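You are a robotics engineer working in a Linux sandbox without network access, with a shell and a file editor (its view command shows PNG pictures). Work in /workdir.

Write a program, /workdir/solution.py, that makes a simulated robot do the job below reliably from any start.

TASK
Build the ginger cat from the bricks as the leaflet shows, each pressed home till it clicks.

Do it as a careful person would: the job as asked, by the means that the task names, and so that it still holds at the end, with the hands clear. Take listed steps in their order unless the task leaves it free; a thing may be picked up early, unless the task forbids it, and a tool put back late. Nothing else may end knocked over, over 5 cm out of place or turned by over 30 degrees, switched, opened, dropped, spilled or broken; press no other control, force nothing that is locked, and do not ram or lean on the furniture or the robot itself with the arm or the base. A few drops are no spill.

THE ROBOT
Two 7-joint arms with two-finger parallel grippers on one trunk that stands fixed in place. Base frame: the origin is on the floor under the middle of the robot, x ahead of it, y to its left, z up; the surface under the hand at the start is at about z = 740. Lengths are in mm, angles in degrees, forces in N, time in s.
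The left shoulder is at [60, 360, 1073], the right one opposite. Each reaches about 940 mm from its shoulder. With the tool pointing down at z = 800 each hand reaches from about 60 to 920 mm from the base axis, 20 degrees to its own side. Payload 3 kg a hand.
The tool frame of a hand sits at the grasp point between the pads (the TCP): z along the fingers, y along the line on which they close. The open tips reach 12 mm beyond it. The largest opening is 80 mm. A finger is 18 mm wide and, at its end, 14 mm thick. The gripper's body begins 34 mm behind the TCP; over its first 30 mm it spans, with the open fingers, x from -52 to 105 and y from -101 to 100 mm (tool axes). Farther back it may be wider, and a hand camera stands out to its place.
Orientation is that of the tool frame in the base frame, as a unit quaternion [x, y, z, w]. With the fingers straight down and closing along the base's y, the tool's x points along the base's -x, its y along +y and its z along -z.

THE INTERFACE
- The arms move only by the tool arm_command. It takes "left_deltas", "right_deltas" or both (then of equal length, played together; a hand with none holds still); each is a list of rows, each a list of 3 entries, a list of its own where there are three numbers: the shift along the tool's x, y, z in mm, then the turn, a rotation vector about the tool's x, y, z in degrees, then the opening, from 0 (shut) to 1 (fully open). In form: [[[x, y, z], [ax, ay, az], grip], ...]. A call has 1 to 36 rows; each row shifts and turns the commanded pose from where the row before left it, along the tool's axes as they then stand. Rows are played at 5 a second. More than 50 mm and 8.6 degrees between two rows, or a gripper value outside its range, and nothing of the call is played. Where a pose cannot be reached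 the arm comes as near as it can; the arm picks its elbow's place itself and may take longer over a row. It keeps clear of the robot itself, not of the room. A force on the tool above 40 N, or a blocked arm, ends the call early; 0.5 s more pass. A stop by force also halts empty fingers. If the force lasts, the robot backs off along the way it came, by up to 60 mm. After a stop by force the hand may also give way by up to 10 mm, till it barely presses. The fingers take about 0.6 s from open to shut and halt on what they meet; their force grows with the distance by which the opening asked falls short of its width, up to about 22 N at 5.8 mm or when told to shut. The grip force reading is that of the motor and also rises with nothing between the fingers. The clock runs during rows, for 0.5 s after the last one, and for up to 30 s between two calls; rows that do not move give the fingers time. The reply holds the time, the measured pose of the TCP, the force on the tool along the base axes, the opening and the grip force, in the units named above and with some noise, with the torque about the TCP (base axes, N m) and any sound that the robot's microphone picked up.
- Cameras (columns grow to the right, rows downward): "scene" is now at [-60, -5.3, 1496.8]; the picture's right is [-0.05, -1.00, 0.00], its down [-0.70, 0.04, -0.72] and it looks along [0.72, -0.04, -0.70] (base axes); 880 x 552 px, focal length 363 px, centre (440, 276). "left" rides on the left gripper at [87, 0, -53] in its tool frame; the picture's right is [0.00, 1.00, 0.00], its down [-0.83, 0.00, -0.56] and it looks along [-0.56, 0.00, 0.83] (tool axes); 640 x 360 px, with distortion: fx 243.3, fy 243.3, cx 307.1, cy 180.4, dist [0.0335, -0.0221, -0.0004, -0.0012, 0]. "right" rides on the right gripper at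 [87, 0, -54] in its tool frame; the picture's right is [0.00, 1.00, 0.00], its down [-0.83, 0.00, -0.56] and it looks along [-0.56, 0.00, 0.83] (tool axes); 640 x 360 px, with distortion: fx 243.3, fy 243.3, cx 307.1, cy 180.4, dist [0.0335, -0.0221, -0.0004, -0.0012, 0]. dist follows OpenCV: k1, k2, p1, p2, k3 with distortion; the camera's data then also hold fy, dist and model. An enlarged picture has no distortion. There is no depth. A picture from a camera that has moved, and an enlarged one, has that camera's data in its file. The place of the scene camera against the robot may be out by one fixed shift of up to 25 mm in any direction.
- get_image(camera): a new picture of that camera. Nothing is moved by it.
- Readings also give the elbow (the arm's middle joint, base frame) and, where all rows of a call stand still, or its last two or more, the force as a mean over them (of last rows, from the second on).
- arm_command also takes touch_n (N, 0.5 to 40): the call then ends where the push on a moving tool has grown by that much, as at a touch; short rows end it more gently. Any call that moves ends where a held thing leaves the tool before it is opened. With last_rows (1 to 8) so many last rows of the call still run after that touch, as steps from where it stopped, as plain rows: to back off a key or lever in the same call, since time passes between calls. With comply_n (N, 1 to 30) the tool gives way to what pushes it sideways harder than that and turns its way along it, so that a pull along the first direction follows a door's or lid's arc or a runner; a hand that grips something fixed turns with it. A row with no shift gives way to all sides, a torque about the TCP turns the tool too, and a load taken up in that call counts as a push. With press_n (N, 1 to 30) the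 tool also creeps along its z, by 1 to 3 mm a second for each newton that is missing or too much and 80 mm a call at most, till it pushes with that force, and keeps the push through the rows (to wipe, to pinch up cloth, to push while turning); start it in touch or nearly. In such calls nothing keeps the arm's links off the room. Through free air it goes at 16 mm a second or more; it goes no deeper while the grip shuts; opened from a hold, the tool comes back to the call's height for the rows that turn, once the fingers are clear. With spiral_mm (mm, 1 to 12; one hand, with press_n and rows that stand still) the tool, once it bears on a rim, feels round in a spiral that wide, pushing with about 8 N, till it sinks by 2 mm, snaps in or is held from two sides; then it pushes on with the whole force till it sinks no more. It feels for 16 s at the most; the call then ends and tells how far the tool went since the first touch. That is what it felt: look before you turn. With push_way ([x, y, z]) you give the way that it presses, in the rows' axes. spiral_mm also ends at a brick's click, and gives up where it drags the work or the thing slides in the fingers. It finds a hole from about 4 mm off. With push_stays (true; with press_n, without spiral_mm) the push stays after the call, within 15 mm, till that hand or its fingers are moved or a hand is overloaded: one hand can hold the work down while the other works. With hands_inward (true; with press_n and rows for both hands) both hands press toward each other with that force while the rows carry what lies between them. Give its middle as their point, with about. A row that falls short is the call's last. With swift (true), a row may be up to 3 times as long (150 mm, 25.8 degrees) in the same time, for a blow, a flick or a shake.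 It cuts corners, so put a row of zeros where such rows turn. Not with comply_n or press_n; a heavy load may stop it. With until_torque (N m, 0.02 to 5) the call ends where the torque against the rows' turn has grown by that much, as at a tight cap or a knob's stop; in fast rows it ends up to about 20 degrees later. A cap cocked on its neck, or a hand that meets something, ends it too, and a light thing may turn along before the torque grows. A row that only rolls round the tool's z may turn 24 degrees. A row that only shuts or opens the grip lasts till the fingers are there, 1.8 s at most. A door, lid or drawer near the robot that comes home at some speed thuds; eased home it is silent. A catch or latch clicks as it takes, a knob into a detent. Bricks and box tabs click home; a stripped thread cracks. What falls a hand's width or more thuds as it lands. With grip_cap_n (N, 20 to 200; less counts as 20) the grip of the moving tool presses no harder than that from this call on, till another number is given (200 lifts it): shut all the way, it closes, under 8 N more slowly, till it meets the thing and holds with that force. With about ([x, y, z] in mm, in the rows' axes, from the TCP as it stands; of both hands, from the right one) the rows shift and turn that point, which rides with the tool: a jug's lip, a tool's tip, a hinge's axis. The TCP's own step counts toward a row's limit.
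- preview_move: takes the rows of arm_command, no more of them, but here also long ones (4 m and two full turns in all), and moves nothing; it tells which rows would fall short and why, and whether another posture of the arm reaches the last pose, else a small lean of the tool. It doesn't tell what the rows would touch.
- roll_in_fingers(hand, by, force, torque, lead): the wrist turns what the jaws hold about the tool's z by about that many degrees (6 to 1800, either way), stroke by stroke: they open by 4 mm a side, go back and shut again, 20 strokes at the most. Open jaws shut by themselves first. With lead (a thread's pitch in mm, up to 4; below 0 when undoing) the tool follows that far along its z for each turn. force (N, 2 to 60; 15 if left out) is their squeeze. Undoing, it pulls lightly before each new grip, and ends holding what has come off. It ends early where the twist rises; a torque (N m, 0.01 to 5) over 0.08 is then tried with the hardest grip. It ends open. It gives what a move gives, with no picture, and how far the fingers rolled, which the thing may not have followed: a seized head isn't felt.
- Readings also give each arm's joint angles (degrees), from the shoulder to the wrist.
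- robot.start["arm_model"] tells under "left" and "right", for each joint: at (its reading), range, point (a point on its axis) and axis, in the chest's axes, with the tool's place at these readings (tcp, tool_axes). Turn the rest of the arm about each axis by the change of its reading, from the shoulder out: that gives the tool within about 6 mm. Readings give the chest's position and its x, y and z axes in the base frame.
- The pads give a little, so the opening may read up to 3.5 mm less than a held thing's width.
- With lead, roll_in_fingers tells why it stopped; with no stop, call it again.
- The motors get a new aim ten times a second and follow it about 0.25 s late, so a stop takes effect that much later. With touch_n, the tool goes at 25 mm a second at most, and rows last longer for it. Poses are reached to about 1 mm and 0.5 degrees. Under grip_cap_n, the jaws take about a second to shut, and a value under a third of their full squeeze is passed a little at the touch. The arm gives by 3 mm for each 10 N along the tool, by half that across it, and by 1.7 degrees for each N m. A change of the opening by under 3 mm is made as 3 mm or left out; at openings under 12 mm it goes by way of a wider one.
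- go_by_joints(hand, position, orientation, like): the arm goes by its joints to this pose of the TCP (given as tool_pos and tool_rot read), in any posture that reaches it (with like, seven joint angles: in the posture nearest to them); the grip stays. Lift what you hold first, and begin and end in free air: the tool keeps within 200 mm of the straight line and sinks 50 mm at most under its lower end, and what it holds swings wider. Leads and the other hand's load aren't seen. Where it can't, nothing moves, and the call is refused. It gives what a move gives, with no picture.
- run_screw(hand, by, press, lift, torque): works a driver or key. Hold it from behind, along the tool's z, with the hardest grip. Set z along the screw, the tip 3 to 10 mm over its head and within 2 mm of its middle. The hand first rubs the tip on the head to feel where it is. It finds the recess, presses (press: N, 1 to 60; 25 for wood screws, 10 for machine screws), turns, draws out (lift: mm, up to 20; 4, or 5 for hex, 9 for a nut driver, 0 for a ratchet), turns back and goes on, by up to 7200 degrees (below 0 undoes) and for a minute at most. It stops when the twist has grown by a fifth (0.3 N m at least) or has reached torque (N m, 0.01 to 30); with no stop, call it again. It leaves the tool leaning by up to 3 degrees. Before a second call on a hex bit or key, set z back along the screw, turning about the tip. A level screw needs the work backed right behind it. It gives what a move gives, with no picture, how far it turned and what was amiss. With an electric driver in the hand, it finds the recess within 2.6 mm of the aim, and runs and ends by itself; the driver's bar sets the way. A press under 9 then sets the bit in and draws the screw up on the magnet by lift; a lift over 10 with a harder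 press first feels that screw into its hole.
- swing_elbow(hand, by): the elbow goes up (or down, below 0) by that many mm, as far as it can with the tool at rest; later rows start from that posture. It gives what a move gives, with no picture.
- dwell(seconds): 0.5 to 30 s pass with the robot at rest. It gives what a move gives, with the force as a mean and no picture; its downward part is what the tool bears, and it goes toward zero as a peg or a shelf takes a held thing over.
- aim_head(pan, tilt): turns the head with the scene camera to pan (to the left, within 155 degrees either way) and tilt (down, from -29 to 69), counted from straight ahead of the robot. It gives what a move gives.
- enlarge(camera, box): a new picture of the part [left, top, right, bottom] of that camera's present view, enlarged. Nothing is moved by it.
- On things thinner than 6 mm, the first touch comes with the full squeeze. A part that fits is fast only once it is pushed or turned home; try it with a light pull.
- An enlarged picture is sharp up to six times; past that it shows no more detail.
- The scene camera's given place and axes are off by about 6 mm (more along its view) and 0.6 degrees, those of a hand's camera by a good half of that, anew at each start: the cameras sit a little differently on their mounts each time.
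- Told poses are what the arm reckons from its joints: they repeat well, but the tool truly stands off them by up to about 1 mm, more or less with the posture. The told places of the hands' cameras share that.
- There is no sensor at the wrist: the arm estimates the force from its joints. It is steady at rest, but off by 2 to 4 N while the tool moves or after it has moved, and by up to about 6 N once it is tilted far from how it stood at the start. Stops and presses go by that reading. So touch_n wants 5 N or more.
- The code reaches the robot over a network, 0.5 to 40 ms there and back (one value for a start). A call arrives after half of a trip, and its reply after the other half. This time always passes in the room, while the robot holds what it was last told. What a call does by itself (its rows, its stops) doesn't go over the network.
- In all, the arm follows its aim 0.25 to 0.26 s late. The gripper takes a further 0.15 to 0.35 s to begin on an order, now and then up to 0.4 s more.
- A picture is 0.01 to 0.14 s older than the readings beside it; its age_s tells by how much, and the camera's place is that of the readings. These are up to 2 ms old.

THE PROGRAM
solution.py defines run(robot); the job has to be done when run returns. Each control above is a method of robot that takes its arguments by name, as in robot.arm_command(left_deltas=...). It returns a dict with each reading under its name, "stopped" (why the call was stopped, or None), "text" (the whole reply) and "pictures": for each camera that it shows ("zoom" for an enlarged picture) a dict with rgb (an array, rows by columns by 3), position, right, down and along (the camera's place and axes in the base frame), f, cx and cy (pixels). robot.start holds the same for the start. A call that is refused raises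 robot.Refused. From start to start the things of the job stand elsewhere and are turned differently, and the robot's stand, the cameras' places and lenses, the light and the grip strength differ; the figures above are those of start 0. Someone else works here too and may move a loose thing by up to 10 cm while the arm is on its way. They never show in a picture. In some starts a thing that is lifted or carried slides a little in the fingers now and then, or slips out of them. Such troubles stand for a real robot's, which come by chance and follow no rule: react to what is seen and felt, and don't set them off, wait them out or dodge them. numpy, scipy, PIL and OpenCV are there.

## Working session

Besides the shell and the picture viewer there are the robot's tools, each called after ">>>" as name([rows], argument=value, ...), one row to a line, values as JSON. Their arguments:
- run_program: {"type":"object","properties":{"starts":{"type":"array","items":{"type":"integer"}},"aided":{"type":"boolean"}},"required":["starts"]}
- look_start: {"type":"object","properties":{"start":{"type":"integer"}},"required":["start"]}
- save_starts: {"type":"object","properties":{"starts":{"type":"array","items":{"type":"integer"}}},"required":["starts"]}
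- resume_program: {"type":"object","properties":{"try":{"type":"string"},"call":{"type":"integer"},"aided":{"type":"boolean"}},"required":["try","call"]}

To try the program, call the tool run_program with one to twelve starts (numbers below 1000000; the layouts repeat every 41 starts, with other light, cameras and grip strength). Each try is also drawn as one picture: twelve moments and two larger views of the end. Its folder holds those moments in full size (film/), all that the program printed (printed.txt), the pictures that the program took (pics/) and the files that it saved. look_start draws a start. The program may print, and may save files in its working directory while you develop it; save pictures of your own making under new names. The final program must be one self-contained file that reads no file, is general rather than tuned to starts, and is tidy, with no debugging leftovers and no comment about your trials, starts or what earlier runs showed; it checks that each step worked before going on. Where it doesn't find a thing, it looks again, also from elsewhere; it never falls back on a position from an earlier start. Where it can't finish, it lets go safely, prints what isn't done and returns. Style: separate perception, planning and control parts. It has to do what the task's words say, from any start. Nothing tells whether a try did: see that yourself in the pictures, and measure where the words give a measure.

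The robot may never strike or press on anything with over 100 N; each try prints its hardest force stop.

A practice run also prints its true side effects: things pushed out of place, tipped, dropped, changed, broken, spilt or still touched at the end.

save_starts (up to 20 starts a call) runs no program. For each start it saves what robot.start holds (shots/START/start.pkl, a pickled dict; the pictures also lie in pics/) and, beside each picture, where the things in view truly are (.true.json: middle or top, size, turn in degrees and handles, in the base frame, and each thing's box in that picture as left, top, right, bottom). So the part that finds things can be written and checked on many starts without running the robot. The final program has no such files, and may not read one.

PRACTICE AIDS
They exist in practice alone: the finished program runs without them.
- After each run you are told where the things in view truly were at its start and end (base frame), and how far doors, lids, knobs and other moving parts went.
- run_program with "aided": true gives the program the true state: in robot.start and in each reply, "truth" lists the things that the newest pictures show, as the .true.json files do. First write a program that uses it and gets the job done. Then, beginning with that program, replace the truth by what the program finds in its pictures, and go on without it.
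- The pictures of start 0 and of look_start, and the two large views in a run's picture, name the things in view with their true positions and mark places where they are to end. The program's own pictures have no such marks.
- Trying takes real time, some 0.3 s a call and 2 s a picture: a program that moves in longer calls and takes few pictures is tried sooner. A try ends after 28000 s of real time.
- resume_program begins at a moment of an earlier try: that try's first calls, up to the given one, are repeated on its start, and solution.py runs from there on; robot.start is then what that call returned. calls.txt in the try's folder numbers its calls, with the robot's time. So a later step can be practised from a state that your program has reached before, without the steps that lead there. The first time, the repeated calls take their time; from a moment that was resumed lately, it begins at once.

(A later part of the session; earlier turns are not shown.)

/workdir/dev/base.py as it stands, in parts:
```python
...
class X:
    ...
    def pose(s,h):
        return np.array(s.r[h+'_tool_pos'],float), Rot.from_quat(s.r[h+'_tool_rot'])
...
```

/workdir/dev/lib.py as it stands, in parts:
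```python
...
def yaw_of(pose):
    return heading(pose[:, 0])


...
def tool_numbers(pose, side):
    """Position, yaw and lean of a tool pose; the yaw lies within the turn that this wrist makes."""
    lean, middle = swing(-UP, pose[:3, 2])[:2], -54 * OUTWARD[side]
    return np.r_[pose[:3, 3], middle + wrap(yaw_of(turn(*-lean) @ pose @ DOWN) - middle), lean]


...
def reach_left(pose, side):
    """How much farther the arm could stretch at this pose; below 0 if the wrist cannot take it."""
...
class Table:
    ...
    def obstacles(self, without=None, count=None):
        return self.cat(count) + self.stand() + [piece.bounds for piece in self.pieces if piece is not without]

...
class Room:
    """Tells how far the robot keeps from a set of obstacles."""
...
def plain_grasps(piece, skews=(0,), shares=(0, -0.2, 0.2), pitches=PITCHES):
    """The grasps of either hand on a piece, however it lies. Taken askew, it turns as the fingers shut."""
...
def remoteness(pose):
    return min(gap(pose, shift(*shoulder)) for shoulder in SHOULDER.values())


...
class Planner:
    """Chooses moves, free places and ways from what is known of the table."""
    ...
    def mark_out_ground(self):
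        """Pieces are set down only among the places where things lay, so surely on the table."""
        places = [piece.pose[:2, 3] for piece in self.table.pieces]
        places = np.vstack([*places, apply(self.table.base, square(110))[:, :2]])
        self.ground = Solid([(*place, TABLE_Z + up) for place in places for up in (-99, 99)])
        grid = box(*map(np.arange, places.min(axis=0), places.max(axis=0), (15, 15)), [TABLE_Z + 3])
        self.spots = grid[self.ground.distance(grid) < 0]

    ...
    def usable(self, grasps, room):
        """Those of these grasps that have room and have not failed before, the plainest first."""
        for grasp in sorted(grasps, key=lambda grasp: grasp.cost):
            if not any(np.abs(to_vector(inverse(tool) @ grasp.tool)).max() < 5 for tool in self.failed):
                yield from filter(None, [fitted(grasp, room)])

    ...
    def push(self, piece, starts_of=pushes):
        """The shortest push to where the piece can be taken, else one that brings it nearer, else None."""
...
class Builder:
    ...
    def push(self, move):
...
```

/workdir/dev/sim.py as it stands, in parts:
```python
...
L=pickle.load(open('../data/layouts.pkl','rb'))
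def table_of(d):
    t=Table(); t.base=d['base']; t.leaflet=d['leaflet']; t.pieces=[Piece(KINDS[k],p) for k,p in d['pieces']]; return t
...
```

```bash
cd /workdir; cat src/i_job.py; cat src/h_control.py
```

```text
# ======================================================================================
# The job
# ======================================================================================

PATIENCE = 20
SEAT_TRIES = 5
BEFORE_SEAT = 70.0


class Builder:
    """Carries out the leaflet's steps, and checks each of them."""

    def __init__(self, robot):
        self.errors = Trouble, robot.Refused, np.linalg.LinAlgError, cv2.error
        self.table = Table()
        self.arms = {side: Arm(robot, side) for side in SHOULDER}
        self.sight = Sight(robot, self.arms, self.table)
        self.planner = Planner(self.table)
        self.carrying = None
        self.mended = 0
        self.doubts = []

    # ---- moving about

    def way_to(self, side, goal):
        arm, start, load = self.arms[side], self.arms[side].aim, None
        if self.table.base is None:
            return [goal]
        if self.carrying and self.carrying.grasp.side == side:
            start = shift(z=20) @ start
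            load = moved_balls(self.carrying.grasp.hold, piece_balls(self.carrying.piece.kind))
        return [start] + self.planner.way(side, start, goal, round(max(arm.opening, arm.gap)), load)

    def travel(self, side, goal):
        """Goes to a pose over what is in between; if the wrist cannot lean on that way, by an upright pose."""
        arm, stride = self.arms[side], 30 if self.carrying else 40
        way = self.way_to(side, goal)
        if tilt_of(goal @ DOWN) > 5 and not arm.reaches(way):
            arm.move(self.way_to(side, upright_before(goal, side)), stride)
            way = self.way_to(side, goal)
        arm.move(way, stride)

    def park(self, *sides):
        for side in sides:
            rest = tool_pose((570, 520 * OUTWARD[side], TABLE_Z + 240), 0)
            if gap(self.arms[side].aim, rest) > 5:
                self.arms[side].raise_elbow()
                self.travel(side, rest)
                self.arms[side].untwist()

    def use(self, side):
        """An arm, with the other one out of its way."""
        self.park("left" if side == "right" else "right")
        return self.arms[side]

    # ---- getting one's bearings

    def find_work(self):
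        """Finds the base and the leaflet roughly: with the scene camera, or else with a hand's."""
        base = leaflet = None
        self.park(*self.arms)
        for name in ("scene", "right", "left"):
            if name in self.arms:
                self.use(name)
                self.travel(name, tool_pose((520, 100 * OUTWARD[name], TABLE_Z + 260), 0) @ turn(y=-15))
            view = self.sight.overview(name)
            fit = find_base(view, 0, 30) if base is None else None
            if fit:
                base = level_pose(*view.on_level(view.project(fit.pose[:3, 3]), TABLE_Z), yaw_of(fit.pose))
            leaflet = leaflet or find_leaflet(view)
            if base is not None and leaflet:
                self.table.base, self.table.leaflet = facing_like(base, turn(z=-90)), shift(x=-25) @ leaflet.pose
                return
        raise Trouble("the base or the leaflet is not in sight")

    def calibrate_hand(self, side, stands, base_doubt):
        """Finds a hand camera's true place by looking at the bare base from several stands."""
        self.use(side).opening = WIDEST
        sightings = []
        for offset, yaw, pitch in stands:
            self.travel(side, within_reach(tool_pose(self.table.base[:3, 3] + offset, yaw) @ turn(y=pitch), side))
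            sighting = self.sight.sight_base(side, 12 if sightings else 40, 10)
            if sighting:
                sightings.append(sighting)
                correction, base, misfit = solve_camera(sightings, (3.5, 0.4), self.table.base, base_doubt)
                if side == "right":
                    self.table.base, self.sight.corrections[side] = base, correction
        if len(sightings) < 3 or misfit > 0.8:
            raise Trouble("the base was not seen alike from all stands")
        self.sight.corrections[side] = correction

    def get_bearings(self):
        table, sight = self.table, self.sight
        sight.corrections = dict.fromkeys(sight.corrections, np.eye(4))
        self.find_work()
        earlier = sight.sight_base("scene", 60, 30)
        self.calibrate_hand("right", [((-60, 0, 130), 0, 0), ((-50, 0, 115), 0, 25), ((-50, 0, 115), -50, 0),
                                      ((-40, -20, 115), 90, 20), ((-50, -20, 115), 150, 0)], 50)
        self.calibrate_hand("left", [((-110, 110, 130), yaw, 0) for yaw in (0, -50, -110)], 1.5)
        self.park("left")
        sighting = sight.sight_base("scene", 60, 30)
        if not sighting or earlier and gap(earlier[1], sighting[1]) > 6:
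            raise Trouble("the scene camera does not see the base where it was")
        sight.corrections["scene"] = solve_camera([sighting], (15, 0.6), table.base, 0.1)[0]
        sight.survey()
        self.planner.mark_out_ground()
        self.search()

    # ---- finding pieces

    def seek(self, place):
        """Looks round a place with a hand's camera, from up to three sides, till no piece is missing."""
        place = np.r_[place[:2], TABLE_Z]
        for side, stand in self.planner.stands(place):
            arm = self.use(side)
            arm.raise_elbow()
            arm.opening = WIDEST
            self.travel(side, stand)
            self.sight.look_for_missing(side, place)
            if not self.table.missing():
                break

    def search(self):
        """Goes over the table with the hands' cameras while pieces are missing."""
        for place in self.planner.search_places():
            if self.table.missing():
                self.seek(place)

    def take_stock(self):
        """Finds the base and all loose pieces anew."""
        self.park(*self.arms)
        self.sight.follow_base("scene")
        self.sight.survey()
        self.search()

    def come_over(self, piece, grasp):
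        """Brings the hand over a piece, and gives the piece as it lies now."""
        arm = self.use(grasp.side)
        arm.raise_elbow()
        arm.opening = max(grasp.opening, 28)
        self.travel(grasp.side, grasp.tool @ shift(z=-APPROACH))
        seen = self.sight.look_at_piece(grasp.side, piece)
        if seen is None:
            raise Trouble("the {} is no longer there".format(piece.kind), piece.pose[:3, 3])
        return seen

    # ---- taking, carrying and pushing

    def back_out(self, arm, opening):
        arm.grip(opening)
        self.carrying = None
        arm.move([arm.aim @ shift(z=-APPROACH)], stride=20)

    def give_up_grasp(self, move, reason):
        self.back_out(self.arms[move.grasp.side], move.grasp.opening)
        self.table.pieces.remove(move.piece)
        raise Trouble("{} the {}".format(reason, move.piece.kind), move.piece.pose[:3, 3])

    def reach(self, move):
        """Brings the fingers down to a piece, ready to stop at a touch."""
        grasp, arm = move.grasp, self.use(move.grasp.side)
        arm.opening = grasp.opening
        self.travel(grasp.side, grasp.tool @ shift(z=-36))
        if not arm.glide([grasp.tool], stride=5, touch_n=TOUCH):
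            self.give_up_grasp(move, "the fingers met something by")
        return arm

    def take(self, move):
        arm = self.reach(move)
        arm.grip(0)
        if not min(2 * move.piece.kind.half.min(), move.grasp.width) - 6 < arm.gap < move.grasp.width + 2:
            self.give_up_grasp(move, "the fingers missed")
        self.table.pieces.remove(move.piece)
        self.carrying = move

    def set_down(self, move):
        arm, kind, goal = self.arms[move.grasp.side], move.piece.kind, move.end @ move.grasp.hold
        self.travel(arm.side, shift(z=32) @ move.end)
        arm.glide([move.end], stride=5, touch_n=TOUCH - 3)
        arm.grip(move.grasp.opening)
        self.carrying = None
        arm.move([shift(z=50) @ arm.aim], stride=15)
        if move.piece.standing:
            self.table.note([settled(kind, goal)])
        else:
            self.planner.note_righting(move)
            self.seek(goal[:3, 3])

    def carry(self, move):
        self.take(move)
        self.set_down(move)

    def push(self, move):
        arm = self.reach(move)
        travel = move.end[:3, 3] - move.grasp.tool[:3, 3]
        self.table.pieces.remove(move.piece)
        arm.glide([move.end], stride=5, touch_n=TOUCH)
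        clear = shift(*-4 * travel / np.linalg.norm(travel)) @ arm.aim
        arm.move([clear, clear @ shift(z=-APPROACH)], stride=20)
        if not move.piece.standing:
            self.sight.follow_base(arm.side)
        self.seek(move.piece.pose[:3, 3] + travel)

    def draw_base(self, move):
        """Slides the base over the table, and looks where it has got to."""
        grasp, arm = move.grasp, self.use(move.grasp.side)
        arm.raise_elbow()
        arm.opening = grasp.opening
        self.travel(arm.side, grasp.tool @ shift(z=-APPROACH))
        arm.move([grasp.tool @ shift(z=-36)])
        if arm.glide([grasp.tool], stride=5, touch_n=TOUCH):
            arm.grip(0)
            arm.glide([move.end], stride=5, touch_n=TOUCH)
            self.table.base = shift(*arm.pose[:2, 3] - grasp.tool[:2, 3]) @ self.table.base
        self.back_out(arm, grasp.opening)
        self.take_stock()
        if gap(self.table.base, move.piece.pose) < 8:
            raise Trouble("the base did not follow the fingers")

    # ---- building

    def over_seat(self, step, hold, rise, aside=0.0, before=0.0):
        """The tool's pose with the piece over its seat: aside from its neighbour, before it toward the robot."""
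        return self.table.base @ shift(-aside * step.beside, -before, rise) @ step.seat @ inverse(hold)

    def checked(self, step, hold):
        """The hold, if the fingers can still set the piece on its seat."""
        if abs(2 * step.kind.half[1] - 0.5 - self.arms["right"].gap) > 3 or not fingers_have_room(step, hold):
            raise Trouble("the {} has slid too far in the fingers".format(step.kind))
        return hold

    def come_to_seat(self, step, hold):
        rise = max(12, 40 - step.seat[2, 3])
        self.travel("right", self.over_seat(step, hold, rise, 3, BEFORE_SEAT))
        hold = self.checked(step, self.sight.look_at_seat(step, hold))
        self.arms["right"].move([self.over_seat(step, hold, up, 3) for up in (rise, 12)], stride=14)
        return self.checked(step, self.sight.look_at_seat(step, hold))

    def work_on(self, step, hold):
        """Works the held piece on to its studs. True if it clicked there."""
        arm, (force, most) = self.arms["right"], press_forces(step)
        for failures in range(SEAT_TRIES):
            clicks = arm.clicks
            arm.rub(self.over_seat(step, hold, STUD_HEIGHT))
            sunk = arm.press(min(force + 3 * failures, most), most)
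            clicked = arm.clicks > clicks
            if clicked and sunk > 1.5:
                return True
            try:
                hold = self.sight.look_at_seat(step, hold)
            except Trouble:
                if clicked or sunk > 1.5:
                    return clicked
                raise
            rise = arm.pose[2, 3] - self.over_seat(step, hold, 0)[2, 3]
            if rise < 2:
                return clicked
            hold = touched_hold(self.checked(step, hold), rise)
            if failures < SEAT_TRIES - 1:
                arm.move([shift(z=2.5) @ arm.aim, self.over_seat(step, hold, STUD_HEIGHT + 2.5)], stride=4)
        raise Trouble("the {} does not go on its studs".format(step.kind))

    def has_caught(self, step, hold):
        """Whether the held piece sticks on the cat, so that the cat follows a small move aside."""
        arm = self.arms["right"]
        before = self.sight.off_seat(step, hold)
        aside = shift(*-4 * self.table.base[:3, 1]) @ arm.pose
        arm.move([shift(z=1.5) @ arm.pose, shift(z=1.5) @ aside], stride=2)
        caught = before - self.sight.off_seat(step, hold) < 2
        if caught:
            arm.move([aside])
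        return caught

    def seat(self, step, hold):
        """Puts the held piece on its studs, or raises Trouble with the piece free of them. True if it clicked."""
        try:
            return self.work_on(step, hold)
        except Trouble:
            if self.arms["right"].gap > 5 and self.has_caught(step, hold):
                return False
            raise

    def press_on_top(self, step):
        """Presses a piece that is on its studs with the shut fingers, if they reach it. True if it clicked."""
        pose = self.planner.press(step)
        if pose is None:
            return False
        arm, top, (force, most) = self.use(pose[0]), pose[1], press_forces(step)
        arm.opening, clicks = 0, arm.clicks
        self.travel(arm.side, shift(z=40) @ top)
        arm.move([shift(z=6) @ top], stride=10)
        arm.glide([top], stride=2, touch_n=5)
        arm.press(most, most + (most - force) / 2)
        arm.move([shift(z=40) @ top], stride=10)
        arm.grip(44)
        return arm.clicks > clicks

    def check_home(self, step, clicked):
        """Looks at a piece that was let go on its studs, and presses it again if it is not home."""
        if clicked and not self.sight.stands_proud(step):
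            return
        clicked = self.press_on_top(step) or clicked
        if not clicked or self.sight.stands_proud(step):
            self.doubts.append("the {} of step {} may not be home".format(step.kind, step.number))

    def open_joints(self):
        """How many joints were heard to pop open and not yet to close again."""
        return sum(arm.pops for arm in self.arms.values()) - self.mended

    def mend(self):
        """After a joint has popped open: presses on the pieces, wide and near ones first, till it clicks again."""
        built = STEPS[:self.table.built]
        likeliest = sorted(built, key=lambda step: (step.kind.columns == 1, gap(step.seat, built[-1].seat)))
        if not any(self.press_on_top(step) for step in likeliest):
            self.doubts.append("a joint was heard to open, and not to close again")
        self.mended += self.open_joints()

    def add(self, move):
        step, arm = STEPS[self.table.built], self.arms["right"]
        self.take(move)
        hold, clicks = self.come_to_seat(step, move.grasp.hold), arm.clicks
        clicked = self.seat(step, hold)
        self.table.built += 1
        self.carrying = None
        arm.grip(move.grasp.width + 12)
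        arm.glide([shift(z=45) @ arm.aim], stride=15)
        self.mended += np.clip(arm.clicks - clicks - 1, 0, self.open_joints())
        self.check_home(step, clicked)

    def advance(self):
        """Makes one move, after a close look at the piece that it is about."""
        move = self.planner.next_move()
        try:
            if move.action != "draw":
                move = self.planner.move_for(self.come_over(move.piece, move.grasp))
            if move:
                {"add": self.add, "carry": self.carry, "push": self.push, "draw": self.draw_base}[move.action](move)
        except Trouble:
            self.planner.failed.append(move.grasp.tool)
            raise

    # ---- troubles

    def empty_hand(self):
        """Sets down a piece that is still held: on a free spot, or failing that on whatever is under it.

        Gives the place round which to look for the piece, if it is not known where it lies.
        """
        move, arm = self.carrying, self.arms[self.carrying.grasp.side]
        arm.grip(0)
        piece = Piece(move.piece.kind, arm.pose @ move.grasp.hold)
        if arm.gap > 5 and move.action != "put back":
            self.carrying = back = Move("put back", piece, move.grasp, move.grasp.tool)
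            self.set_down(self.planner.set_down(piece, [replace(move.grasp, tool=arm.pose)]) or back)
            return None
        if arm.gap > 5:
            arm.glide([shift(z=TABLE_Z - piece.corners[:, 2].min()) @ arm.pose], stride=5, touch_n=TOUCH - 3)
        self.back_out(arm, move.grasp.opening)
        return piece.pose[:3, 3]

    def recover(self, place):
        """Empties the hand, and brings what is known of the table up to date."""
        if self.carrying:
            place = self.empty_hand()
        if place is not None:
            self.seek(place)
        if place is None or self.table.missing():
            self.take_stock()

    def done(self):
        return self.table.built == len(STEPS) and not self.open_joints()

    def build(self):
        """Goes on while there is progress. Gives the last trouble, if the cat was not finished."""
        trouble, pending, idle = None, False, 0
        while not self.done() and idle < PATIENCE:
            built = self.table.built
            try:
                if self.planner.ground is None:
                    idle += PATIENCE // 4
                    self.get_bearings()
                    idle = 0
                elif pending:
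                    self.recover(getattr(trouble, "place", None))
                elif self.open_joints():
                    self.mend()
                else:
                    self.advance()
                pending = False
                if self.done():
                    self.park(*self.arms)
            except self.errors as error:
                trouble, pending = error, True
            idle = 0 if self.table.built > built else idle + 1
        return trouble

    def finish(self):
        """Lets go of what is held, and takes both hands away from the work."""
        for _ in range(3):
            try:
                if self.carrying:
                    self.empty_hand()
                self.park(*self.arms)
                return
            except self.errors:
                continue


def run(robot):
    builder = Builder(robot)
    trouble = builder.build()
    builder.finish()
    left = STEPS[builder.table.built:]
    for doubt in builder.doubts:
        print("Not sure:", doubt)
    if left:
        print("Not done: {} pieces, from the {} of step {} on.".format(len(left), left[0].kind, left[0].number))
        print("Last trouble:", trouble or "the moves made no headway")
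    else:
        print("The cat is built.")


# ======================================================================================
# Control
# ======================================================================================

TOUCH = 9.0
STIFFNESS = 1.75
OUTWARD_GIVE, OUTWARD_LEAN = 0.3, 0.035
RUB_DEPTH = 2.4
RUB_RADIUS = 1.6
GIVE_WHEN_CAUGHT = 0.25


class Arm:
    """One arm: its readings, the pose that it was last told to take, and its moves."""

    def __init__(self, robot, side):
        self.robot, self.side = robot, side
        self.clicks = self.pops = 0
        self.read(robot.start)
        self.aim, self.plain_joints = self.pose, self.joints
        self.opening = min(self.gap, WIDEST)

    def read(self, reply):
        self.pose = shift(*reply[self.side + "_tool_pos"])
        self.pose[:3, :3] = Rotation.from_quat(reply[self.side + "_tool_rot"]).as_matrix()
        self.force = np.array(reply.get(self.side + "_mean force", reply[self.side + "_force"]))
        self.gap = reply[self.side + "_opening"]
        self.joints = list(reply[self.side + "_joint angles"])
        self.stopped = reply.get("stopped")
        self.clicks += str(reply.get("heard")).count("click")
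        self.pops += str(reply.get("heard")).count("pop")

    def rows(self, poses):
        """The argument that takes this arm through these poses, and the aim that it ends with."""
        rows, aim = [], self.aim
        for pose in poses:
            change = to_vector(inverse(aim) @ pose).round(1)
            rows.append([change[:3].tolist(), change[3:].tolist(), round(self.opening / WIDEST, 2)])
            aim = aim @ from_vector(change)
        return {self.side + "_deltas": rows}, aim

    def reaches(self, goals):
        """Whether the robot's preview lets the arm go through these poses."""
        shares = np.linspace(0, 1, 36 // len(goals) + 1)[1:]
        legs = zip([self.aim] + goals, goals)
        rows, _ = self.rows([pose for start, goal in legs for pose in tool_path(start, goal, self.side, shares)])
        return "fall short" not in self.robot.preview_move(**rows)["text"]

    def play(self, poses, **options):
        """Plays a row for each pose. False if the arm was stopped or fell short on the way."""
        for first in range(0, len(poses), 36):
            rows, aim = self.rows(poses[first:first + 36])
            self.read(self.robot.arm_command(**rows, **options))
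            error, load = to_vector(inverse(aim) @ self.pose), np.linalg.norm(self.force)
            if np.linalg.norm(error[:3]) > 5 + load or np.linalg.norm(error[3:]) > 3 + load / 5:
                self.stopped = self.stopped or "it fell short"
            self.aim = self.pose if self.stopped else aim
            if self.stopped:
                return False
        return True

    def glide(self, goals, stride=40.0, **options):
        """Goes through these poses, each leg begun and ended gently. False if the arm was stopped."""
        poses, start = [], self.aim
        for goal in goals:
            change = tool_numbers(goal, self.side) - tool_numbers(start, self.side)
            count = max(np.linalg.norm(change[:3]) / stride, (abs(change[3]) + np.linalg.norm(change[4:])) / 8)
            if count > 1e-3:
                speeds = np.ones(int(np.ceil(count)) + 1)
                speeds[[0, -1]] = 0.5
                poses += tool_path(start, goal, self.side, np.cumsum(speeds) / speeds.sum())
            start = goal
        far = np.linalg.norm(start[:3, 3] - self.aim[:3, 3]) > 20
        arrived = self.play(poses + [start], **options)
        if arrived and far and not options:
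            # The robot's own aim drifts from the sum of the rows; the measured pose shows by how much.
            self.aim = self.aim @ from_vector(0.35 * to_vector(inverse(self.aim) @ self.pose))
        return arrived

    def move(self, goals, stride=40.0):
        if not self.glide(goals, stride):
            raise Trouble("the {} arm was stopped: {}".format(self.side, self.stopped))

    def raise_elbow(self):
        """Swings the elbow back up if it has wandered aside, where it could meet the room."""
        if abs(np.sin(np.radians(self.joints[1:3])).prod()) > 0.35:
            with suppress(self.robot.Refused):
                self.read(self.robot.swing_elbow(hand=self.side, by=300))
                self.aim = self.pose

    def untwist(self):
        """Brings the arm back to its plain posture if its upper arm or forearm has rolled over."""
        if max(abs(self.joints[2]), abs(self.joints[4])) > 90:
            quaternion = Rotation.from_matrix(self.aim[:3, :3]).as_quat()
            with suppress(self.robot.Refused):
                self.read(self.robot.go_by_joints(hand=self.side, position=self.aim[:3, 3].tolist(),
                                                  orientation=quaternion.tolist(), like=self.plain_joints))
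                self.aim = self.pose

    def grip(self, opening):
        self.opening = opening
        self.play([self.aim] * 3)

    def pressing(self, pose, depth):
        """The aim that presses straight down at a pose, though the arm gives and leans outward under the load."""
        out, place = np.r_[outward(pose, self.side), 0], pose[:3, 3]
        lean = turn(*OUTWARD_LEAN * depth * np.cross(UP, out))
        return shift(*place - depth * (UP + OUTWARD_GIVE * out)) @ lean @ shift(*-place) @ pose

    def rub(self, touch):
        """Bears lightly on what it touches at this pose and circles, so that a brick drops over the studs."""
        radii = RUB_RADIUS * np.r_[np.linspace(0, 1, 17), np.linspace(1, 0, 7), 0]
        angles = np.arange(len(radii)) * np.pi / 4
        centre = self.pressing(touch, RUB_DEPTH)
        down = tool_path(self.aim, shift(z=1) @ touch, self.side, (0.5, 1)) + [self.pressing(touch, 1)]
        circles = [shift(r * np.cos(angle), r * np.sin(angle)) @ centre for r, angle in zip(radii, angles)]
        if not self.play(down + circles):
            raise Trouble("the piece could not be laid on the studs: {}".format(self.stopped))

    def press(self, force, most):
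        """Presses down, and harder up to the most if the work gives, till it clicks. Gives how far it sank.

        One more push follows the click, so that the piece sits deep.
        """
        clicks, height, sunk, home = self.clicks, self.pose[2, 3], 0.0, False
        depth = height - self.aim[2, 3]
        touch, more = self.pressing(self.aim, -depth), np.clip((most - force) / 2, 1, 5)
        for _ in range(9):
            deeper = sunk + force / STIFFNESS
            depths = *np.linspace(depth, deeper, int(abs(deeper - depth) / 1.5) + 2)[1:], deeper, deeper
            sinking = np.minimum(depths, sunk + 1.5)
            if not self.play([self.pressing(shift(z=-down) @ touch, z - down) for z, down in zip(depths, sinking)]):
                raise Trouble("the press was stopped: {}".format(self.stopped))
            depth, before, sunk = deeper, sunk, height - self.pose[2, 3]
            stalled, bedded = sunk - before < 0.6, home
            home = self.clicks > clicks and (sunk > 2.2 or stalled)
            spent = force > 1.1 * most or self.force[2] > most - more
            if bedded if home else stalled and (sunk < GIVE_WHEN_CAUGHT or spent):
                break
            if (stalled or home) and not spent:
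                force += more
        self.glide([shift(z=-0.3) @ self.pose], stride=6)
        return sunk
```

```bash
cd /workdir; cat src/a_head.py src/b_geometry.py; cat dev/sim.py; dev/brief.sh 034_start8 20 60 220
```

```text
"""Builds the leaflet's ginger cat on the green base plate.

Parts of this file: geometry and the leaflet's model, perception, planning, control, the job.
Lengths are in mm, angles in degrees, forces in N. Poses are 4 x 4 matrices in the base frame.
"""
import copy
import itertools
from collections import Counter
from contextlib import suppress
from dataclasses import dataclass, replace
from functools import lru_cache, partial

import cv2
import numpy as np
from scipy.optimize import least_squares
from scipy.spatial import ConvexHull
from scipy.spatial.transform import Rotation


# ======================================================================================
# Geometry
# ======================================================================================

UP = np.array([0, 0, 1.0])


def shift(x=0.0, y=0.0, z=0.0):
    pose = np.eye(4)
    pose[:3, 3] = x, y, z
    return pose


def turn(x=0.0, y=0.0, z=0.0):
    """The turn by a rotation vector."""
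    pose = np.eye(4)
    pose[:3, :3] = Rotation.from_rotvec([x, y, z], degrees=True).as_matrix()
    return pose


def from_vector(six):
    return shift(*six[:3]) @ turn(*six[3:])


def to_vector(pose):
    return np.r_[pose[:3, 3], Rotation.from_matrix(pose[:3, :3]).as_rotvec(degrees=True)]


def level_pose(x, y, z, yaw):
    return shift(x, y, z) @ turn(z=yaw)


def inverse(pose):
    return np.linalg.inv(pose)


def apply(pose, points):
    return np.asarray(points, float) @ pose[:3, :3].T + pose[:3, 3]


def swing(first, second):
    """The rotation vector that turns one direction into another."""
    axis = np.cross(first, second)
    size = np.linalg.norm(axis)
    return axis / max(size, 1e-9) * np.degrees(np.arctan2(size, np.dot(first, second)))


def tilt_of(pose):
    return np.degrees(np.arccos(np.clip(pose[2, 2], -1, 1)))


def heading(vector):
    return np.degrees(np.arctan2(vector[1], vector[0]))


def yaw_of(pose):
    return heading(pose[:, 0])


def wrap(angle, period=360.0):
    return (angle + period / 2) % period - period / 2


def gap(first, second):
    """The level distance between two poses."""
    return float(np.linalg.norm(first[:2, 3] - second[:2, 3]))


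def box(xs, ys, zs):
    return np.array(list(itertools.product(xs, ys, zs)), float)


def square(reach, zs=(0,)):
    return box((-reach, reach), (-reach, reach), zs)


class Solid:
    """A convex body, given by its corners."""

    def __init__(self, corners, planes=None):
        self.corners = np.asarray(corners, float)
        if planes is None:
            planes = np.unique(ConvexHull(self.corners).equations.round(6), axis=0)
        self.planes = planes

    def moved(self, pose):
        return Solid(apply(pose, self.corners), self.planes @ inverse(pose))

    def heights(self, points):
        """How far each point lies outside each face."""
        return points @ self.planes[:, :3].T + self.planes[:, 3]

    def distance(self, points):
        """A lower bound of each point's distance from the body; below 0 inside it."""
        return self.heights(points).max(axis=-1)

    def hides(self, points, eye, skin=0.15):
        """Which points have this body between them and the eye."""
        start = self.heights(points) + skin
        rate = self.heights(eye) + skin - start
        crossing = -start / np.where(np.abs(rate) < 1e-9, 1e-9, rate)
        enters = np.where(rate < 0, crossing, 0.0).max(axis=1)
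        leaves = np.where(rate >= 0, crossing, 1.0).min(axis=1)
        return np.maximum(enters, 0.0) < np.minimum(leaves, 1.0)

    def edges(self):
        """Each edge as its two ends and the normals of its two faces."""
        on_face = np.abs(self.heights(self.corners)) < 1e-3
        for i, j in itertools.combinations(range(len(self.corners)), 2):
            faces = np.flatnonzero(on_face[i] & on_face[j])
            if len(faces) == 2:
                yield self.corners[i], self.corners[j], *self.planes[faces, :3]


# ======================================================================================
# The bricks and the leaflet's model
# ======================================================================================

TABLE_Z = 740.0
PITCH = 16.0
BRICK = 19.2
FLAT = 6.4
STUD_HEIGHT = 4.2
STUD_RADIUS = 4.6
HOLE_RADIUS = 2.87
SLOPE_LIP = 6.7
WALL = 3.1
TUBE_RADII = (4.5, 6.5)


@dataclass(frozen=True)
class Kind:
    """A sort of piece. Its frame lies in the middle of its underside, x along the cat."""
    colour: str
    form: str
    columns: int
    rows: int = 2
    bevel: float = 0.25

    def __str__(self):
        return "{} {}x{} {}".format(self.colour, *sorted((self.rows, self.columns)), self.form)

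    @property
    def height(self):
        return BRICK if self.form in ("brick", "slope") else FLAT

    @property
    def half(self):
        return np.array([self.columns, self.rows]) * PITCH / 2 - self.bevel

    @property
    def period(self):
        """The smallest turn after which the piece looks the same."""
        return 360 if self.form == "slope" else 90 if self.columns == self.rows else 180

    @property
    @lru_cache(maxsize=None)
    def body(self):
        x, y = self.half
        if self.form != "slope":
            return Solid(box((-x, x), (-y, y), (0, self.height)))
        side = [(-x, 0), (x, 0), (x, SLOPE_LIP), (0, BRICK), (-x, BRICK)]
        return Solid([(along, across, up) for along, up in side for across in (-y, y)])

    @property
    @lru_cache(maxsize=None)
    def bounds(self):
        """The box round the piece and its studs."""
        x, y = self.half
        return Solid(box((-x, x), (-y, y), (0, self.height + (self.form != "tile") * STUD_HEIGHT)))

    def face_under(self, pose):
        """The normal of the face on which the piece comes to rest if it is let go at this pose."""
        centre = np.array([-2.5 * (self.form == "slope"), 0, 0.6 * self.height])
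        normals, depths, down = self.body.planes[:, :3], -self.body.heights(centre), -pose[2, :3]
        for _ in range(2):
            down = normals[np.argmax(normals @ down / depths)]
        return down

    @property
    def studs(self):
        """The foot of each stud."""
        columns = {"tile": 0, "slope": 1}.get(self.form, self.columns)
        xs = (np.arange(columns) - (self.columns - 1) / 2) * PITCH
        ys = (np.arange(self.rows) - (self.rows - 1) / 2) * PITCH
        return box(xs, ys, [self.height]).reshape(-1, 3)


BASE = Kind("green", "plate", 10, 6, 0.0)


@dataclass(frozen=True)
class Step:
    """One piece of the leaflet: its first column on the base, and how high it stands on it.

    grip_at: where along it the fingers take it, over the studs that it goes on and off its neighbour.
    beside: on which side along the cat it has a neighbour by then.
    """
    number: int
    kind: Kind
    column: int
    bricks_below: int
    flats_below: int = 0
    yaw: int = 0
    grip_at: float = 0.0
    beside: int = 0

    @property
    def seat(self):
        """The piece's pose in the frame of the base."""
        along = (self.column + (self.kind.columns - BASE.columns) / 2) * PITCH
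        up = self.bricks_below * BRICK + (1 + self.flats_below) * FLAT
        return level_pose(along, 0, up, self.yaw)


STEPS = (
    Step(2, Kind("white", "brick", 2), 2, 0),
    Step(2, Kind("white", "brick", 2), 6, 0),
    Step(3, Kind("orange", "brick", 2), 2, 1),
    Step(3, Kind("orange", "brick", 2), 6, 1),
    Step(4, Kind("orange", "brick", 6), 2, 2),
    Step(5, Kind("white", "brick", 2), 6, 3),
    Step(5, Kind("brown", "brick", 2), 4, 3, beside=1),
    Step(5, Kind("orange", "brick", 3), 1, 3, grip_at=8, beside=1),
    Step(6, Kind("red", "plate", 2), 6, 4),
    Step(6, Kind("orange", "tile", 2), 3, 4),
    Step(7, Kind("white", "brick", 4), 5, 4, 1),
    Step(7, Kind("brown", "brick", 1), 1, 4),
    Step(8, Kind("orange", "brick", 2), 6, 5, 1),
    Step(8, Kind("orange", "brick", 1), 1, 5),
    Step(9, Kind("green", "brick", 1), 5, 5, 1, grip_at=-3.5, beside=1),
    Step(9, Kind("green", "brick", 1), 8, 5, 1, grip_at=3.5, beside=-1),
    Step(9, Kind("white", "brick", 1), 1, 6),
    Step(10, Kind("orange", "plate", 4), 5, 6, 1),
    Step(11, Kind("orange", "slope", 2), 5, 6, 2),
    Step(11, Kind("orange", "slope", 2), 7, 6, 2, yaw=180, beside=-1),
)
KINDS = tuple(dict.fromkeys(step.kind for step in STEPS))


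def studs_under(step):
    """How many studs a piece goes on."""
    studs = np.vstack([apply(seat, kind.studs) for kind, seat in cat_parts(STEPS.index(step))])
    return int((step.kind.body.moved(step.seat).distance(studs + [0, 0, 1]) < 0).sum())


def cat_parts(count):
    """The base and the first so many pieces, each as its kind and its pose on the base."""
    return [(BASE, np.eye(4))] + [(step.kind, step.seat) for step in STEPS[:count]]


# The leaflet is an A3 sheet on a stand. Its frame lies in the middle of its foot, x to the back.
SHEET = turn(y=28)
SHEET_SIZE = ((-211, 211), (0, 300))
SHEET_PLAN_VIEW = ((-179, -63), (10, 79))
LEAFLET_STAND = Solid(np.vstack([apply(SHEET, box([-4], (-216, 216), (-3, 305))),
                                 box([200], (-216, 216), (-1, 270))]))


# ======================================================================================
# The robot's shape and reach
# ======================================================================================

SHOULDER = {"left": np.array([60, 360, 1073.0]), "right": np.array([60, -360, 1073.0])}
OUTWARD = {"left": 1, "right": -1}
ARM_LENGTH = 719.0
WRIST_BACK, WRIST_ASIDE = 207.0, 88.0
DOWN = turn(y=180)
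TIP = 12.4
WIDEST = 80.0

# Balls round the gripper's body, its connector, its camera and the wrist: x, y, z, radius.
HAND_BALLS = np.array(
    [(0, y, -53, 25) for y in range(-84, 85, 14)] + [(0, y, -85, 36) for y in range(-72, 73, 24)]
    + [(-40, y, z, 24) for y in (-5, 5) for z in (-56, -72)] + [(90, 0, -67, 29), (55, 0, -80, 18)]
    + [(0, 0, -140, 55), (0, 0, -200, 55), (0, -70, -135, 32)], float)


@lru_cache(maxsize=None)
def finger_solids(opening):
    """The two fingers in the tool frame, each as its padded end and its slanting shank."""
    solids = []
    for side in (-1, 1):
        def across(*ys):
            return side * (opening / 2 + np.array(ys))
        solids.append(Solid(box((-9, 9), across(0, 15), (-6, TIP))))
        solids.append(Solid(np.vstack([box((-9, 9), across(9, 15), [-6]),
                                       box((-10.5, 10.5), across(11, 26), (-23, -34))])))
    return solids


def tool_pose(position, yaw, lean=(0, 0)):
    """The fingers down, turned by yaw about the upright, then leant by a level rotation vector."""
    return shift(*position) @ turn(*lean) @ turn(z=yaw) @ DOWN


def tool_numbers(pose, side):
    """Position, yaw and lean of a tool pose; the yaw lies within the turn that this wrist makes."""
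    lean, middle = swing(-UP, pose[:3, 2])[:2], -54 * OUTWARD[side]
    return np.r_[pose[:3, 3], middle + wrap(yaw_of(turn(*-lean) @ pose @ DOWN) - middle), lean]


def tool_path(start, goal, side, shares):
    """Poses on the way between two tool poses."""
    first, last = tool_numbers(start, side), tool_numbers(goal, side)
    steps = [first + share * (last - first) for share in shares]
    return [tool_pose(step[:3], step[3], step[4:]) for step in steps]


def wrist_of(pose, side):
    foot = pose[:3, 3] - WRIST_BACK * pose[:3, 2]
    aside = SHOULDER[side] - foot
    aside -= (aside @ pose[:3, 2]) * pose[:3, 2]
    return foot + WRIST_ASIDE * aside / np.linalg.norm(aside)


def outward(pose, side):
    """The level direction from an arm's shoulder to a pose."""
    out = pose[:2, 3] - SHOULDER[side][:2]
    return out / np.linalg.norm(out)


def reach_left(pose, side):
    """How much farther the arm could stretch at this pose; below 0 if the wrist cannot take it."""
    out = outward(pose, side)
    twist = (heading(out) - tool_numbers(pose, side)[3]) * OUTWARD[side]
    if not -105 < twist < 197 or pose[:2, 2] @ out > 0.7:
        return -np.inf
    return ARM_LENGTH - np.linalg.norm(wrist_of(pose, side) - SHOULDER[side])
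from viz import *
import sys,time
L=pickle.load(open('../data/layouts.pkl','rb'))
def table_of(d):
    t=Table(); t.base=d['base']; t.leaflet=d['leaflet']; t.pieces=[Piece(KINDS[k],p) for k,p in d['pieces']]; return t
def simulate(t,verbose=True):
    P=Planner(t); P.mark_out_ground(); out=[]; total=0; worst=0
    for _ in range(60):
        if t.built==20: break
        t0=time.time()
        try: m=P.next_move()
        except Trouble as e: out.append('FAIL %s'%e); break
        dt=time.time()-t0; total+=dt; worst=max(worst,dt)
        t.pieces.remove(m.piece)
        pitch=round(np.degrees(np.arcsin(m.grasp.tool[2,0])))
        if m.action=='add': t.built+=1
        else:
            new=settled(m.piece.kind,m.end@m.grasp.hold) if m.action=='carry' else Piece(m.piece.kind,shift(*(m.end-m.grasp.tool)[:3,3])@m.piece.pose)
            t.pieces.append(new)
            out.append('%d:%s%s(%s %s %d %.0fmm)'%(t.built,m.action,'' if m.piece.kind==STEPS[t.built].kind else '*',m.piece.kind,m.grasp.side[0],pitch,gap(new.pose,m.piece.pose)))
    return t.built,total,worst,out
if __name__=='__main__':
    for s in map(int,sys.argv[1:]) if sys.argv[1:] else sorted(L):
        b,total,worst,out=simulate(table_of(L[s])); print(s,b,'%.1fs %.1fs'%(total,worst),len(out),' '.join(out),flush=True)
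[32] survey 19 leaflet [1009 2.47 740 6.72 -0. -0. ] 
[32] seek [831 10 740 ]
[38] look_at_piece -> <orange 2x2 brick [894 87 740 18 0. -0. ] 0.85>
[38] carry <carry <orange 2x2 brick [894 87 740 18 0. -0. ] 0.85> <grasp left [877 89 762 -5.08 -2.3 -25 ] open 54 cost 45> end [604 132 762 -5.08 -2.3 -25 ]>
[44] TROUBLE the fingers missed the orange 2x2 brick [894 87 740 ]
[44] recover [894 87 740 ]
[44] seek [894 87 740 ]
[46] follow_base scene [0. 0. 0. 0. 0. 0.]
[53] survey 20 leaflet [1009 2.47 740 6.73 -0. -0. ] 
[53] seek [831 10 740 ]
[57] look_at_piece -> <white 2x2 brick [713 -268 740 55 0. -0. ] 0.84>
[57] add <add <white 2x2 brick [713 -268 740 55 0. -0. ] 0.84> <grasp right [713 -268 758 55 0. -0. ] open 44 cost 0.1> end None>
```

```bash
cd /workdir/dev; cat viz.py | head -30; cat build.sh; cat > t32.py <<'E'
from sim import *
t=table_of(L[8]); P=Planner(t); P.mark_out_ground()
piece=max(t.pieces,key=lambda p:remoteness(p.pose))
print(piece.kind,piece.pose[:3,3],yaw_of(piece.pose),remoteness(piece.pose))
room=Room(t.obstacles(piece))
import itertools
for skew in (0,-6,6,-12,12,-18,18,-24,24):
  for share in (0,-.1,.1,-.2,.2,-.28,.28,-.36,.36):
    gs=[g for g in plain_grasps(piece,(skew,),(share,),(-20,-23,-26,-29,-32,25,33,40)) if reach_left(g.tool,g.side)>0]
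    gs=list(P.usable(gs,room))
    if gs: print(skew,share,[(g.side,tool_numbers(g.tool,g.side).round().tolist(),round(reach_left(g.tool,g.side))) for g in gs[:3]])
m=P.push(piece,drags); print(m and (m.grasp.side,tool_numbers(m.grasp.tool,m.grasp.side).round(),m.end[:3,3].round(),reach_left(m.grasp.tool,m.grasp.side),m.grasp.cost))
for s in sorted(L):
    t=table_of(L[s]); print(s,[round(remoteness(p.pose)) for p in sorted(t.pieces,key=lambda p:-remoteness(p.pose))[:3]])
E
python3 t32.py; grep -l "push <push" ../runs/*/printed.txt | head -30
```

```text
import cv2, numpy as np, pickle
from lib import *
np.set_printoptions(precision=2, suppress=True, linewidth=200)
def draw(view, items, z=2):
    im=cv2.resize(view.rgb.astype(np.uint8),None,fx=z,fy=z,interpolation=cv2.INTER_CUBIC)
    for model,pose,*label in items:
        F=EdgeFitter(view,model,pose)
        for u in view.project(apply(pose,model.points[F.index])):
            cv2.circle(im,tuple(np.round(((u+0.5)*z-0.5)*16).astype(int)),12,(0,255,255),-1,cv2.LINE_AA,4)
        if label:
            u=view.project(pose[:3,3])*z; cv2.putText(im,label[0],(int(u[0])-40,int(u[1])+30),0,0.45,(0,0,255),1,cv2.LINE_AA)
    return im
def save(ims,cols,path='/tmp/m.png'):
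    h=max(i.shape[0] for i in ims); w=max(i.shape[1] for i in ims)
    W=np.zeros((h*((len(ims)+cols-1)//cols),w*cols,3),np.uint8)
    for k,i in enumerate(ims): W[k//cols*h:k//cols*h+i.shape[0],k%cols*w:k%cols*w+i.shape[1]]=i
    cv2.imwrite(path,W[...,::-1])
def load(i): return pickle.load(open(f'/workdir/data/{i}.pkl','rb'))
import json
from PIL import Image
def loadpic(stem):
    p=json.load(open(stem+'.json')); p['rgb']=np.array(Image.open(stem+'.png').convert('RGB')); return p
def tool_pose(r,h):
    P=shift(*r[h+'_tool_pos']); P[:3,:3]=Rotation.from_quat(r[h+'_tool_rot']).as_matrix(); return P
def wire(im,view,solids,z=2,col=(255,0,255)):
    for s in solids:
        for a,b,_,_ in s.edges():
            u=((view.project(np.array([a,b]))+0.5)*z-0.5).clip(-5000,5000)
            cv2.line(im,tuple(np.round(u[0]).astype(int)),tuple(np.round(u[1]).astype(int)),col,1,cv2.LINE_AA)
    return im
#!/bin/bash
cd /workdir; cat src/*.py > dev/lib.py
if [ "$1" = final ]; then cp dev/lib.py solution.py; else cat dev/lib.py dev/tail.py "$@" > solution.py; fi
python3 -c "import sys; sys.path.insert(0,'/workdir'); import solution"
orange 2x2 brick [896.09  88.68 740.  ] 18.99 879.0113938396931
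-12 0.28 [('left', [884.0, 87.0, 763.0, -173.0, 4.0, -33.0], 7)]
-12 0.36 [('left', [881.0, 87.0, 763.0, -173.0, 4.0, -33.0], 9)]
-18 0.2 [('left', [886.0, 89.0, 763.0, -179.0, 1.0, -33.0], 8)]
-18 0.28 [('left', [883.0, 88.0, 763.0, -179.0, 1.0, -33.0], 10)]
-18 0.36 [('left', [880.0, 88.0, 763.0, -179.0, 1.0, -33.0], 13)]
-24 0.1 [('left', [890.0, 89.0, 763.0, -185.0, -3.0, -33.0], 6)]
-24 0.2 [('left', [886.0, 90.0, 763.0, -185.0, -3.0, -33.0], 10)]
-24 0.28 [('left', [883.0, 90.0, 763.0, -185.0, -3.0, -33.0], 13)]
-24 0.36 [('left', [879.0, 90.0, 763.0, -185.0, -3.0, -33.0], 16)]
('left', array([ 895.,   89.,  776., -191.,   -8.,  -39.]), array([879., 136., 776.]), np.float64(13.612493816705069), 20.0)
0 [862, 803, 774]
1 [872, 857, 831]
2 [825, 823, 793]
3 [818, 818, 778]
4 [839, 835, 798]
5 [844, 831, 804]
6 [863, 842, 814]
7 [787, 776, 769]
8 [879, 829, 823]
9 [857, 831, 822]
10 [871, 861, 815]
11 [881, 858, 849]
13 [830, 787, 781]
14 [821, 809, 793]
15 [855, 821, 760]
```

```bash
cd /workdir; ls runs | tail -8; ls runs/034_start8; grep -h -E "push <" runs/*/printed.txt | cut -c1-250 | tail -40; echo; grep -E "carry <" runs/*/printed.txt | grep -E "cost (3[5-9]|[4-9][0-9])" | cut -c1-280 | tail -40
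```

```text
030_start31
031_start26
032_start26
033_start26
034_start14
034_start2
034_start29
034_start8
calls.txt
film
film.png
log.txt
pics
printed.txt
seats.pkl
solution.py
states.pkl
views.pkl
```

```bash
cd /workdir; cat dev/tail.py; cat dev/brief.sh; cat dev/x11.py; cat dev/state.py; cat dev/S.py | cut -c1-300 | head -40
```

```text
# ---- development logging (not in the final program)
import time as _time, pickle as _pickle, traceback as _tb, os as _os
np.set_printoptions(precision=2, suppress=True, linewidth=220)
_LOG = []
_N = [0]
def log(*a):
    with open('log.txt', 'a') as f:
        print('[%d]' % _N[0], *a, file=f)
class _Spy:
    def __init__(s, robot):
        s._r = robot; s.start = robot.start; s.Refused = robot.Refused; s.last = robot.start
    def __getattr__(s, name):
        fn = getattr(s._r, name)
        def call(**kw):
            try: r = fn(**kw)
            except s.Refused as e:
                log('REFUSED', name, e); raise
            _N[0] += 1; s.last = r
            if name == 'arm_command':
                h = 'left' if 'left_deltas' in kw else 'right'
                T = shift(*r[h + '_tool_pos']); T[:3, :3] = Rotation.from_quat(r[h + '_tool_rot']).as_matrix()
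                log('   cmd', h[0], len(kw[h + '_deltas']), 't%.0f' % r['clock'], tool_numbers(T, h), 'F', r.get(h + '_mean force', r[h + '_force']), 'o', r[h + '_opening'], r[h + '_grip_force'],
                    {k: v for k, v in kw.items() if 'deltas' not in k} or '', r.get('stopped') or '', r.get('heard') or '', 'J', [round(x) for x in r[h + '_joint angles']])
            elif name in ('swing_elbow', 'go_by_joints'):
                h = kw['hand']; log('   ', name, h, 't%.0f' % r['clock'], r[h + '_tool_pos'], 'elbow', r[h + '_elbow'], r.get('stopped') or '', 'J', [round(x) for x in r[h + '_joint angles']])
            return r
        return call
def _fmt(x):
    if isinstance(x, np.ndarray) and x.shape == (4, 4): return str(np.r_[x[:3, 3], yaw_of(x), x[2, :2] * 57.3])
    if isinstance(x, Piece): return '<%s %s %.2f>' % (x.kind, _fmt(x.pose), x.support)
    if isinstance(x, Fit): return '<fit %s sup %.2f shown %.2f>' % (_fmt(x.pose), x.support, x.shown)
    if isinstance(x, Step): return 'step%d %s' % (STEPS.index(x), x.kind)
    if isinstance(x, Grasp): return '<grasp %s %s open %s cost %.1f>' % (x.side, tool_numbers(x.tool, x.side), x.opening, x.cost)
    if isinstance(x, Move): return '<%s %s %s end %s>' % (x.action, _fmt(x.piece), _fmt(x.grasp), None if x.end is None else tool_numbers(x.end, x.grasp.side))
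    if isinstance(x, (list, tuple)): return '[' + ', '.join(map(_fmt, x)) + ']'
    if isinstance(x, View): return 'view'
    return str(x)
def _trace(cls, *names, result=False):
    for name in names:
        def make(fn, name):
            def w(self, *a, **k):
                if not result: log(name, *map(_fmt, a))
                r = fn(self, *a, **k)
                if result: log(' ', name, '->', _fmt(r))
                return r
            return w
        if hasattr(cls, name): setattr(cls, name, make(getattr(cls, name), name))
_trace(Builder, 'add', 'carry', 'set_down', 'push', 'seek', 'recover', 'empty_hand', 'press_on_top', 'seat', 'mend', 'draw_base')
_trace(Sight, 'off_seat', result=True)
_trace(Sight, 'look_at_piece', 'stands_proud', 'read_stray', result=True)
_trace(Arm, 'press', 'reaches', result=True)
_read_hold = Sight.read_hold
def _rh(view, kind, hold):
    r = _read_hold(view, kind, hold); log('  read_hold', 'slid', to_vector(inverse(hold) @ r.pose), 'sup %.2f shown %.2f' % (r.support, r.shown)); return r
Sight.read_hold = staticmethod(_rh)
_follow = Sight.follow_base
def _fb(self, name):
    b = self.table.base; _follow(self, name); log('  follow_base', name, to_vector(inverse(b) @ self.table.base))
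Sight.follow_base = _fb
_seat = Sight.look_at_seat
def _look_at_seat(self, step, hold):
    b = self.table.base
    hold = _seat(self, step, hold)
    with open('seats.pkl', 'ab') as f: _pickle.dump(dict(n=_N[0], step=STEPS.index(step), hold=hold, base=self.table.base), f)
    log('  seat hold', _fmt(hold), 'base moved', to_vector(inverse(b) @ self.table.base), 'rel', to_vector(inverse(self.table.base @ step.seat) @ self.arms['right'].pose @ hold))
    return hold
Sight.look_at_seat = _look_at_seat
_solve = solve_camera
def solve_camera(*a):
    r = _solve(*a); log('  camera', len(a[0]), to_vector(r[0]), _fmt(r[1]), '%.2f' % r[2]); return r
_survey = Sight.survey
def _surv(self):
    _survey(self); log('survey', len(self.table.pieces), 'leaflet', _fmt(self.table.leaflet), '\n    ' + '\n    '.join(map(_fmt, self.table.pieces)))
Sight.survey = _surv
_enl = Sight.enlarge
def _enlarge(self, name, pixels):
    v = _enl(self, name, pixels)
    with open('views.pkl', 'ab') as f:
        _pickle.dump(dict(n=_N[0], name=name, corr=self.corrections[name], tool=v.tool, gap=self.arms[name].gap if name in self.arms else 0, base=self.table.base, built=self.table.built,
                          leaflet=self.table.leaflet, pieces=[(KINDS.index(p.kind), p.pose) for p in self.table.pieces]), f)
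    return v
Sight.enlarge = _enlarge
_Trouble_init = Trouble.__init__
def _ti(self, *a):
    _Trouble_init(self, *a); log('TROUBLE', *a)
Trouble.__init__ = _ti
import io as _io, base64 as _b64, zlib as _zlib
class _P(_pickle.Pickler):
    def persistent_id(s, o):
        if isinstance(o, _Spy): return 'robot'
        if isinstance(o, type) and o.__name__ == 'Refused': return 'Refused'
        if isinstance(o, type) and globals().get(o.__name__) is o and o.__name__ not in ('Rotation', 'ConvexHull'): return o.__name__
def checkpoint(builder, label, **extra):
    b = _io.BytesIO(); _P(b).dump((builder, extra))
    with open('states.pkl', 'ab') as f: _pickle.dump((_N[0], label, _zlib.compress(b.getvalue())), f)
    log('CHECKPOINT', label)
def _restore(blob, robot):
    class U(_pickle.Unpickler):
        def persistent_load(s, i): return robot if i == 'robot' else robot.Refused if i == 'Refused' else globals()[i]
    return U(_io.BytesIO(_zlib.decompress(blob))).load()
_advance = Builder.advance
def _adv(self):
    checkpoint(self, 'advance %d' % self.table.built); return _advance(self)
Builder.advance = _adv
_STATE = None
def _entry(builder, **extra):
    t = builder.build(); builder.finish(); print('built', builder.table.built, builder.doubts, t)
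_run = run
def run(robot):
    try:
        if _STATE:
            _N[0] = _STATE[0]; builder, extra = _restore(_b64.b64decode(_STATE[1]), _Spy(robot)); _entry(builder, **extra)
        else: _run(_Spy(robot))
    except Exception as e:
        log(_tb.format_exc()); print('EXC', repr(e))
_play = Arm.play
def _pl(self, poses, **o):
    r = _play(self, poses, **o); e = to_vector(inverse(poses[-1]) @ self.pose)
    log('      err', self.pose[:3, 3] - poses[-1][:3, 3], e[3:]); return r
Arm.play = _pl
_binit = Builder.__init__
def _bi(self, robot):
    _binit(self, robot); self.errors = Trouble, robot.Refused
Builder.__init__ = _bi
#!/bin/bash
d=$(ls -d /workdir/runs/$1* | head -1)
grep -v "      err" $d/log.txt | awk -F'[][]' -v a=${2:-0} -v b=${3:-99999} '$2>=a && $2<=b' | grep -v "^    <\|reaches\|camera\|CHECKPOINT adv\|set_down <\|read_stray -> None\|swing_elbow" | awk '!/cmd/ || /thud|force|block|pop|short|stopp|left the|slip/' | sed -E 's/ +/ /g; s/ J \[.*//; s/([0-9][0-9])\.[0-9]*/\1/g; s/\[ /[/g' | cut -c1-${4:-200}

# test hook: at chosen counts, first slide the base OUT of reach, forget about it, and let the program cope
_plan_out = {2: (70, 10), 9: (75, 0), 13: (70, 20), 17: (75, 10)}
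_adv11 = Builder.advance
def _adv11b(self):
    n = self.table.built
    if n in _plan_out:
        d, way = _plan_out.pop(n)
        for dist in range(d + 40, 19, -10):
            travel = shift(*apply(turn(z=way), [dist, 0, 0]))
            t = self.table
            swept = Room([Solid(np.vstack([apply(travel, t.cat()[0].corners), t.cat()[0].corners]))])
            if any(swept.clearance(moved_balls(p.pose, piece_balls(p.kind))) < 5 for p in t.pieces): continue
            if Room(t.stand()).clearance(moved_balls(travel @ t.base, piece_balls(BASE))) < 15: continue
            move = self.planner.draw(travel)
            if move:
                log('TEST out', dist, self.planner.spare_at_seats(travel @ t.base)); self.draw_base(move)
                log('TEST spare', self.planner.spare_at_seats(t.base), _fmt(t.base)); break
    return _adv11(self)
Builder.advance = _adv11b
#!/usr/bin/env python3
import sys,pickle,glob,base64
d=glob.glob(f'/workdir/runs/{sys.argv[1]}*')[0]; S=[]
with open(d+'/states.pkl','rb') as f:
    while True:
        try: S.append(pickle.load(f))
        except EOFError: break
if len(sys.argv)<3: print(d,[(n,l) for n,l,_ in S])
else:
    n,l,b=[s for s in S if str(s[0])==sys.argv[2] or s[1]==sys.argv[2]][0]
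    open('/workdir/dev/S.py','w').write(f'\n_STATE = ({n}, {base64.b64encode(b)!r})\n'); print(d.split('/')[-1],n,l)

_STATE = (483, b'eJyt3Xl8U1Xex/ECbQFBWRTBQaHKMojsgoNIuRcKFq0w7CiyNG1TUmibkrasEy1lKdBceBzihmQAsYhiAJcoM3i5GYcAjoAoRAZGke1WcBBQDKKIPidpfkF+OV8e5vV6+nppy6cn6c3J+b1L/iFlic8W5CdEPlx1B5Tm5edYHe7h9851O90dXMlWh8PuKHa76o5y2Euz8q3u4a66I6y5pcXWHPfwhW5XUoklXF1JoyKf6XaJWZZiUW8vLC0omtVlUrbdYe1SUJpfkmdxOCyz3K6Gkxz
```

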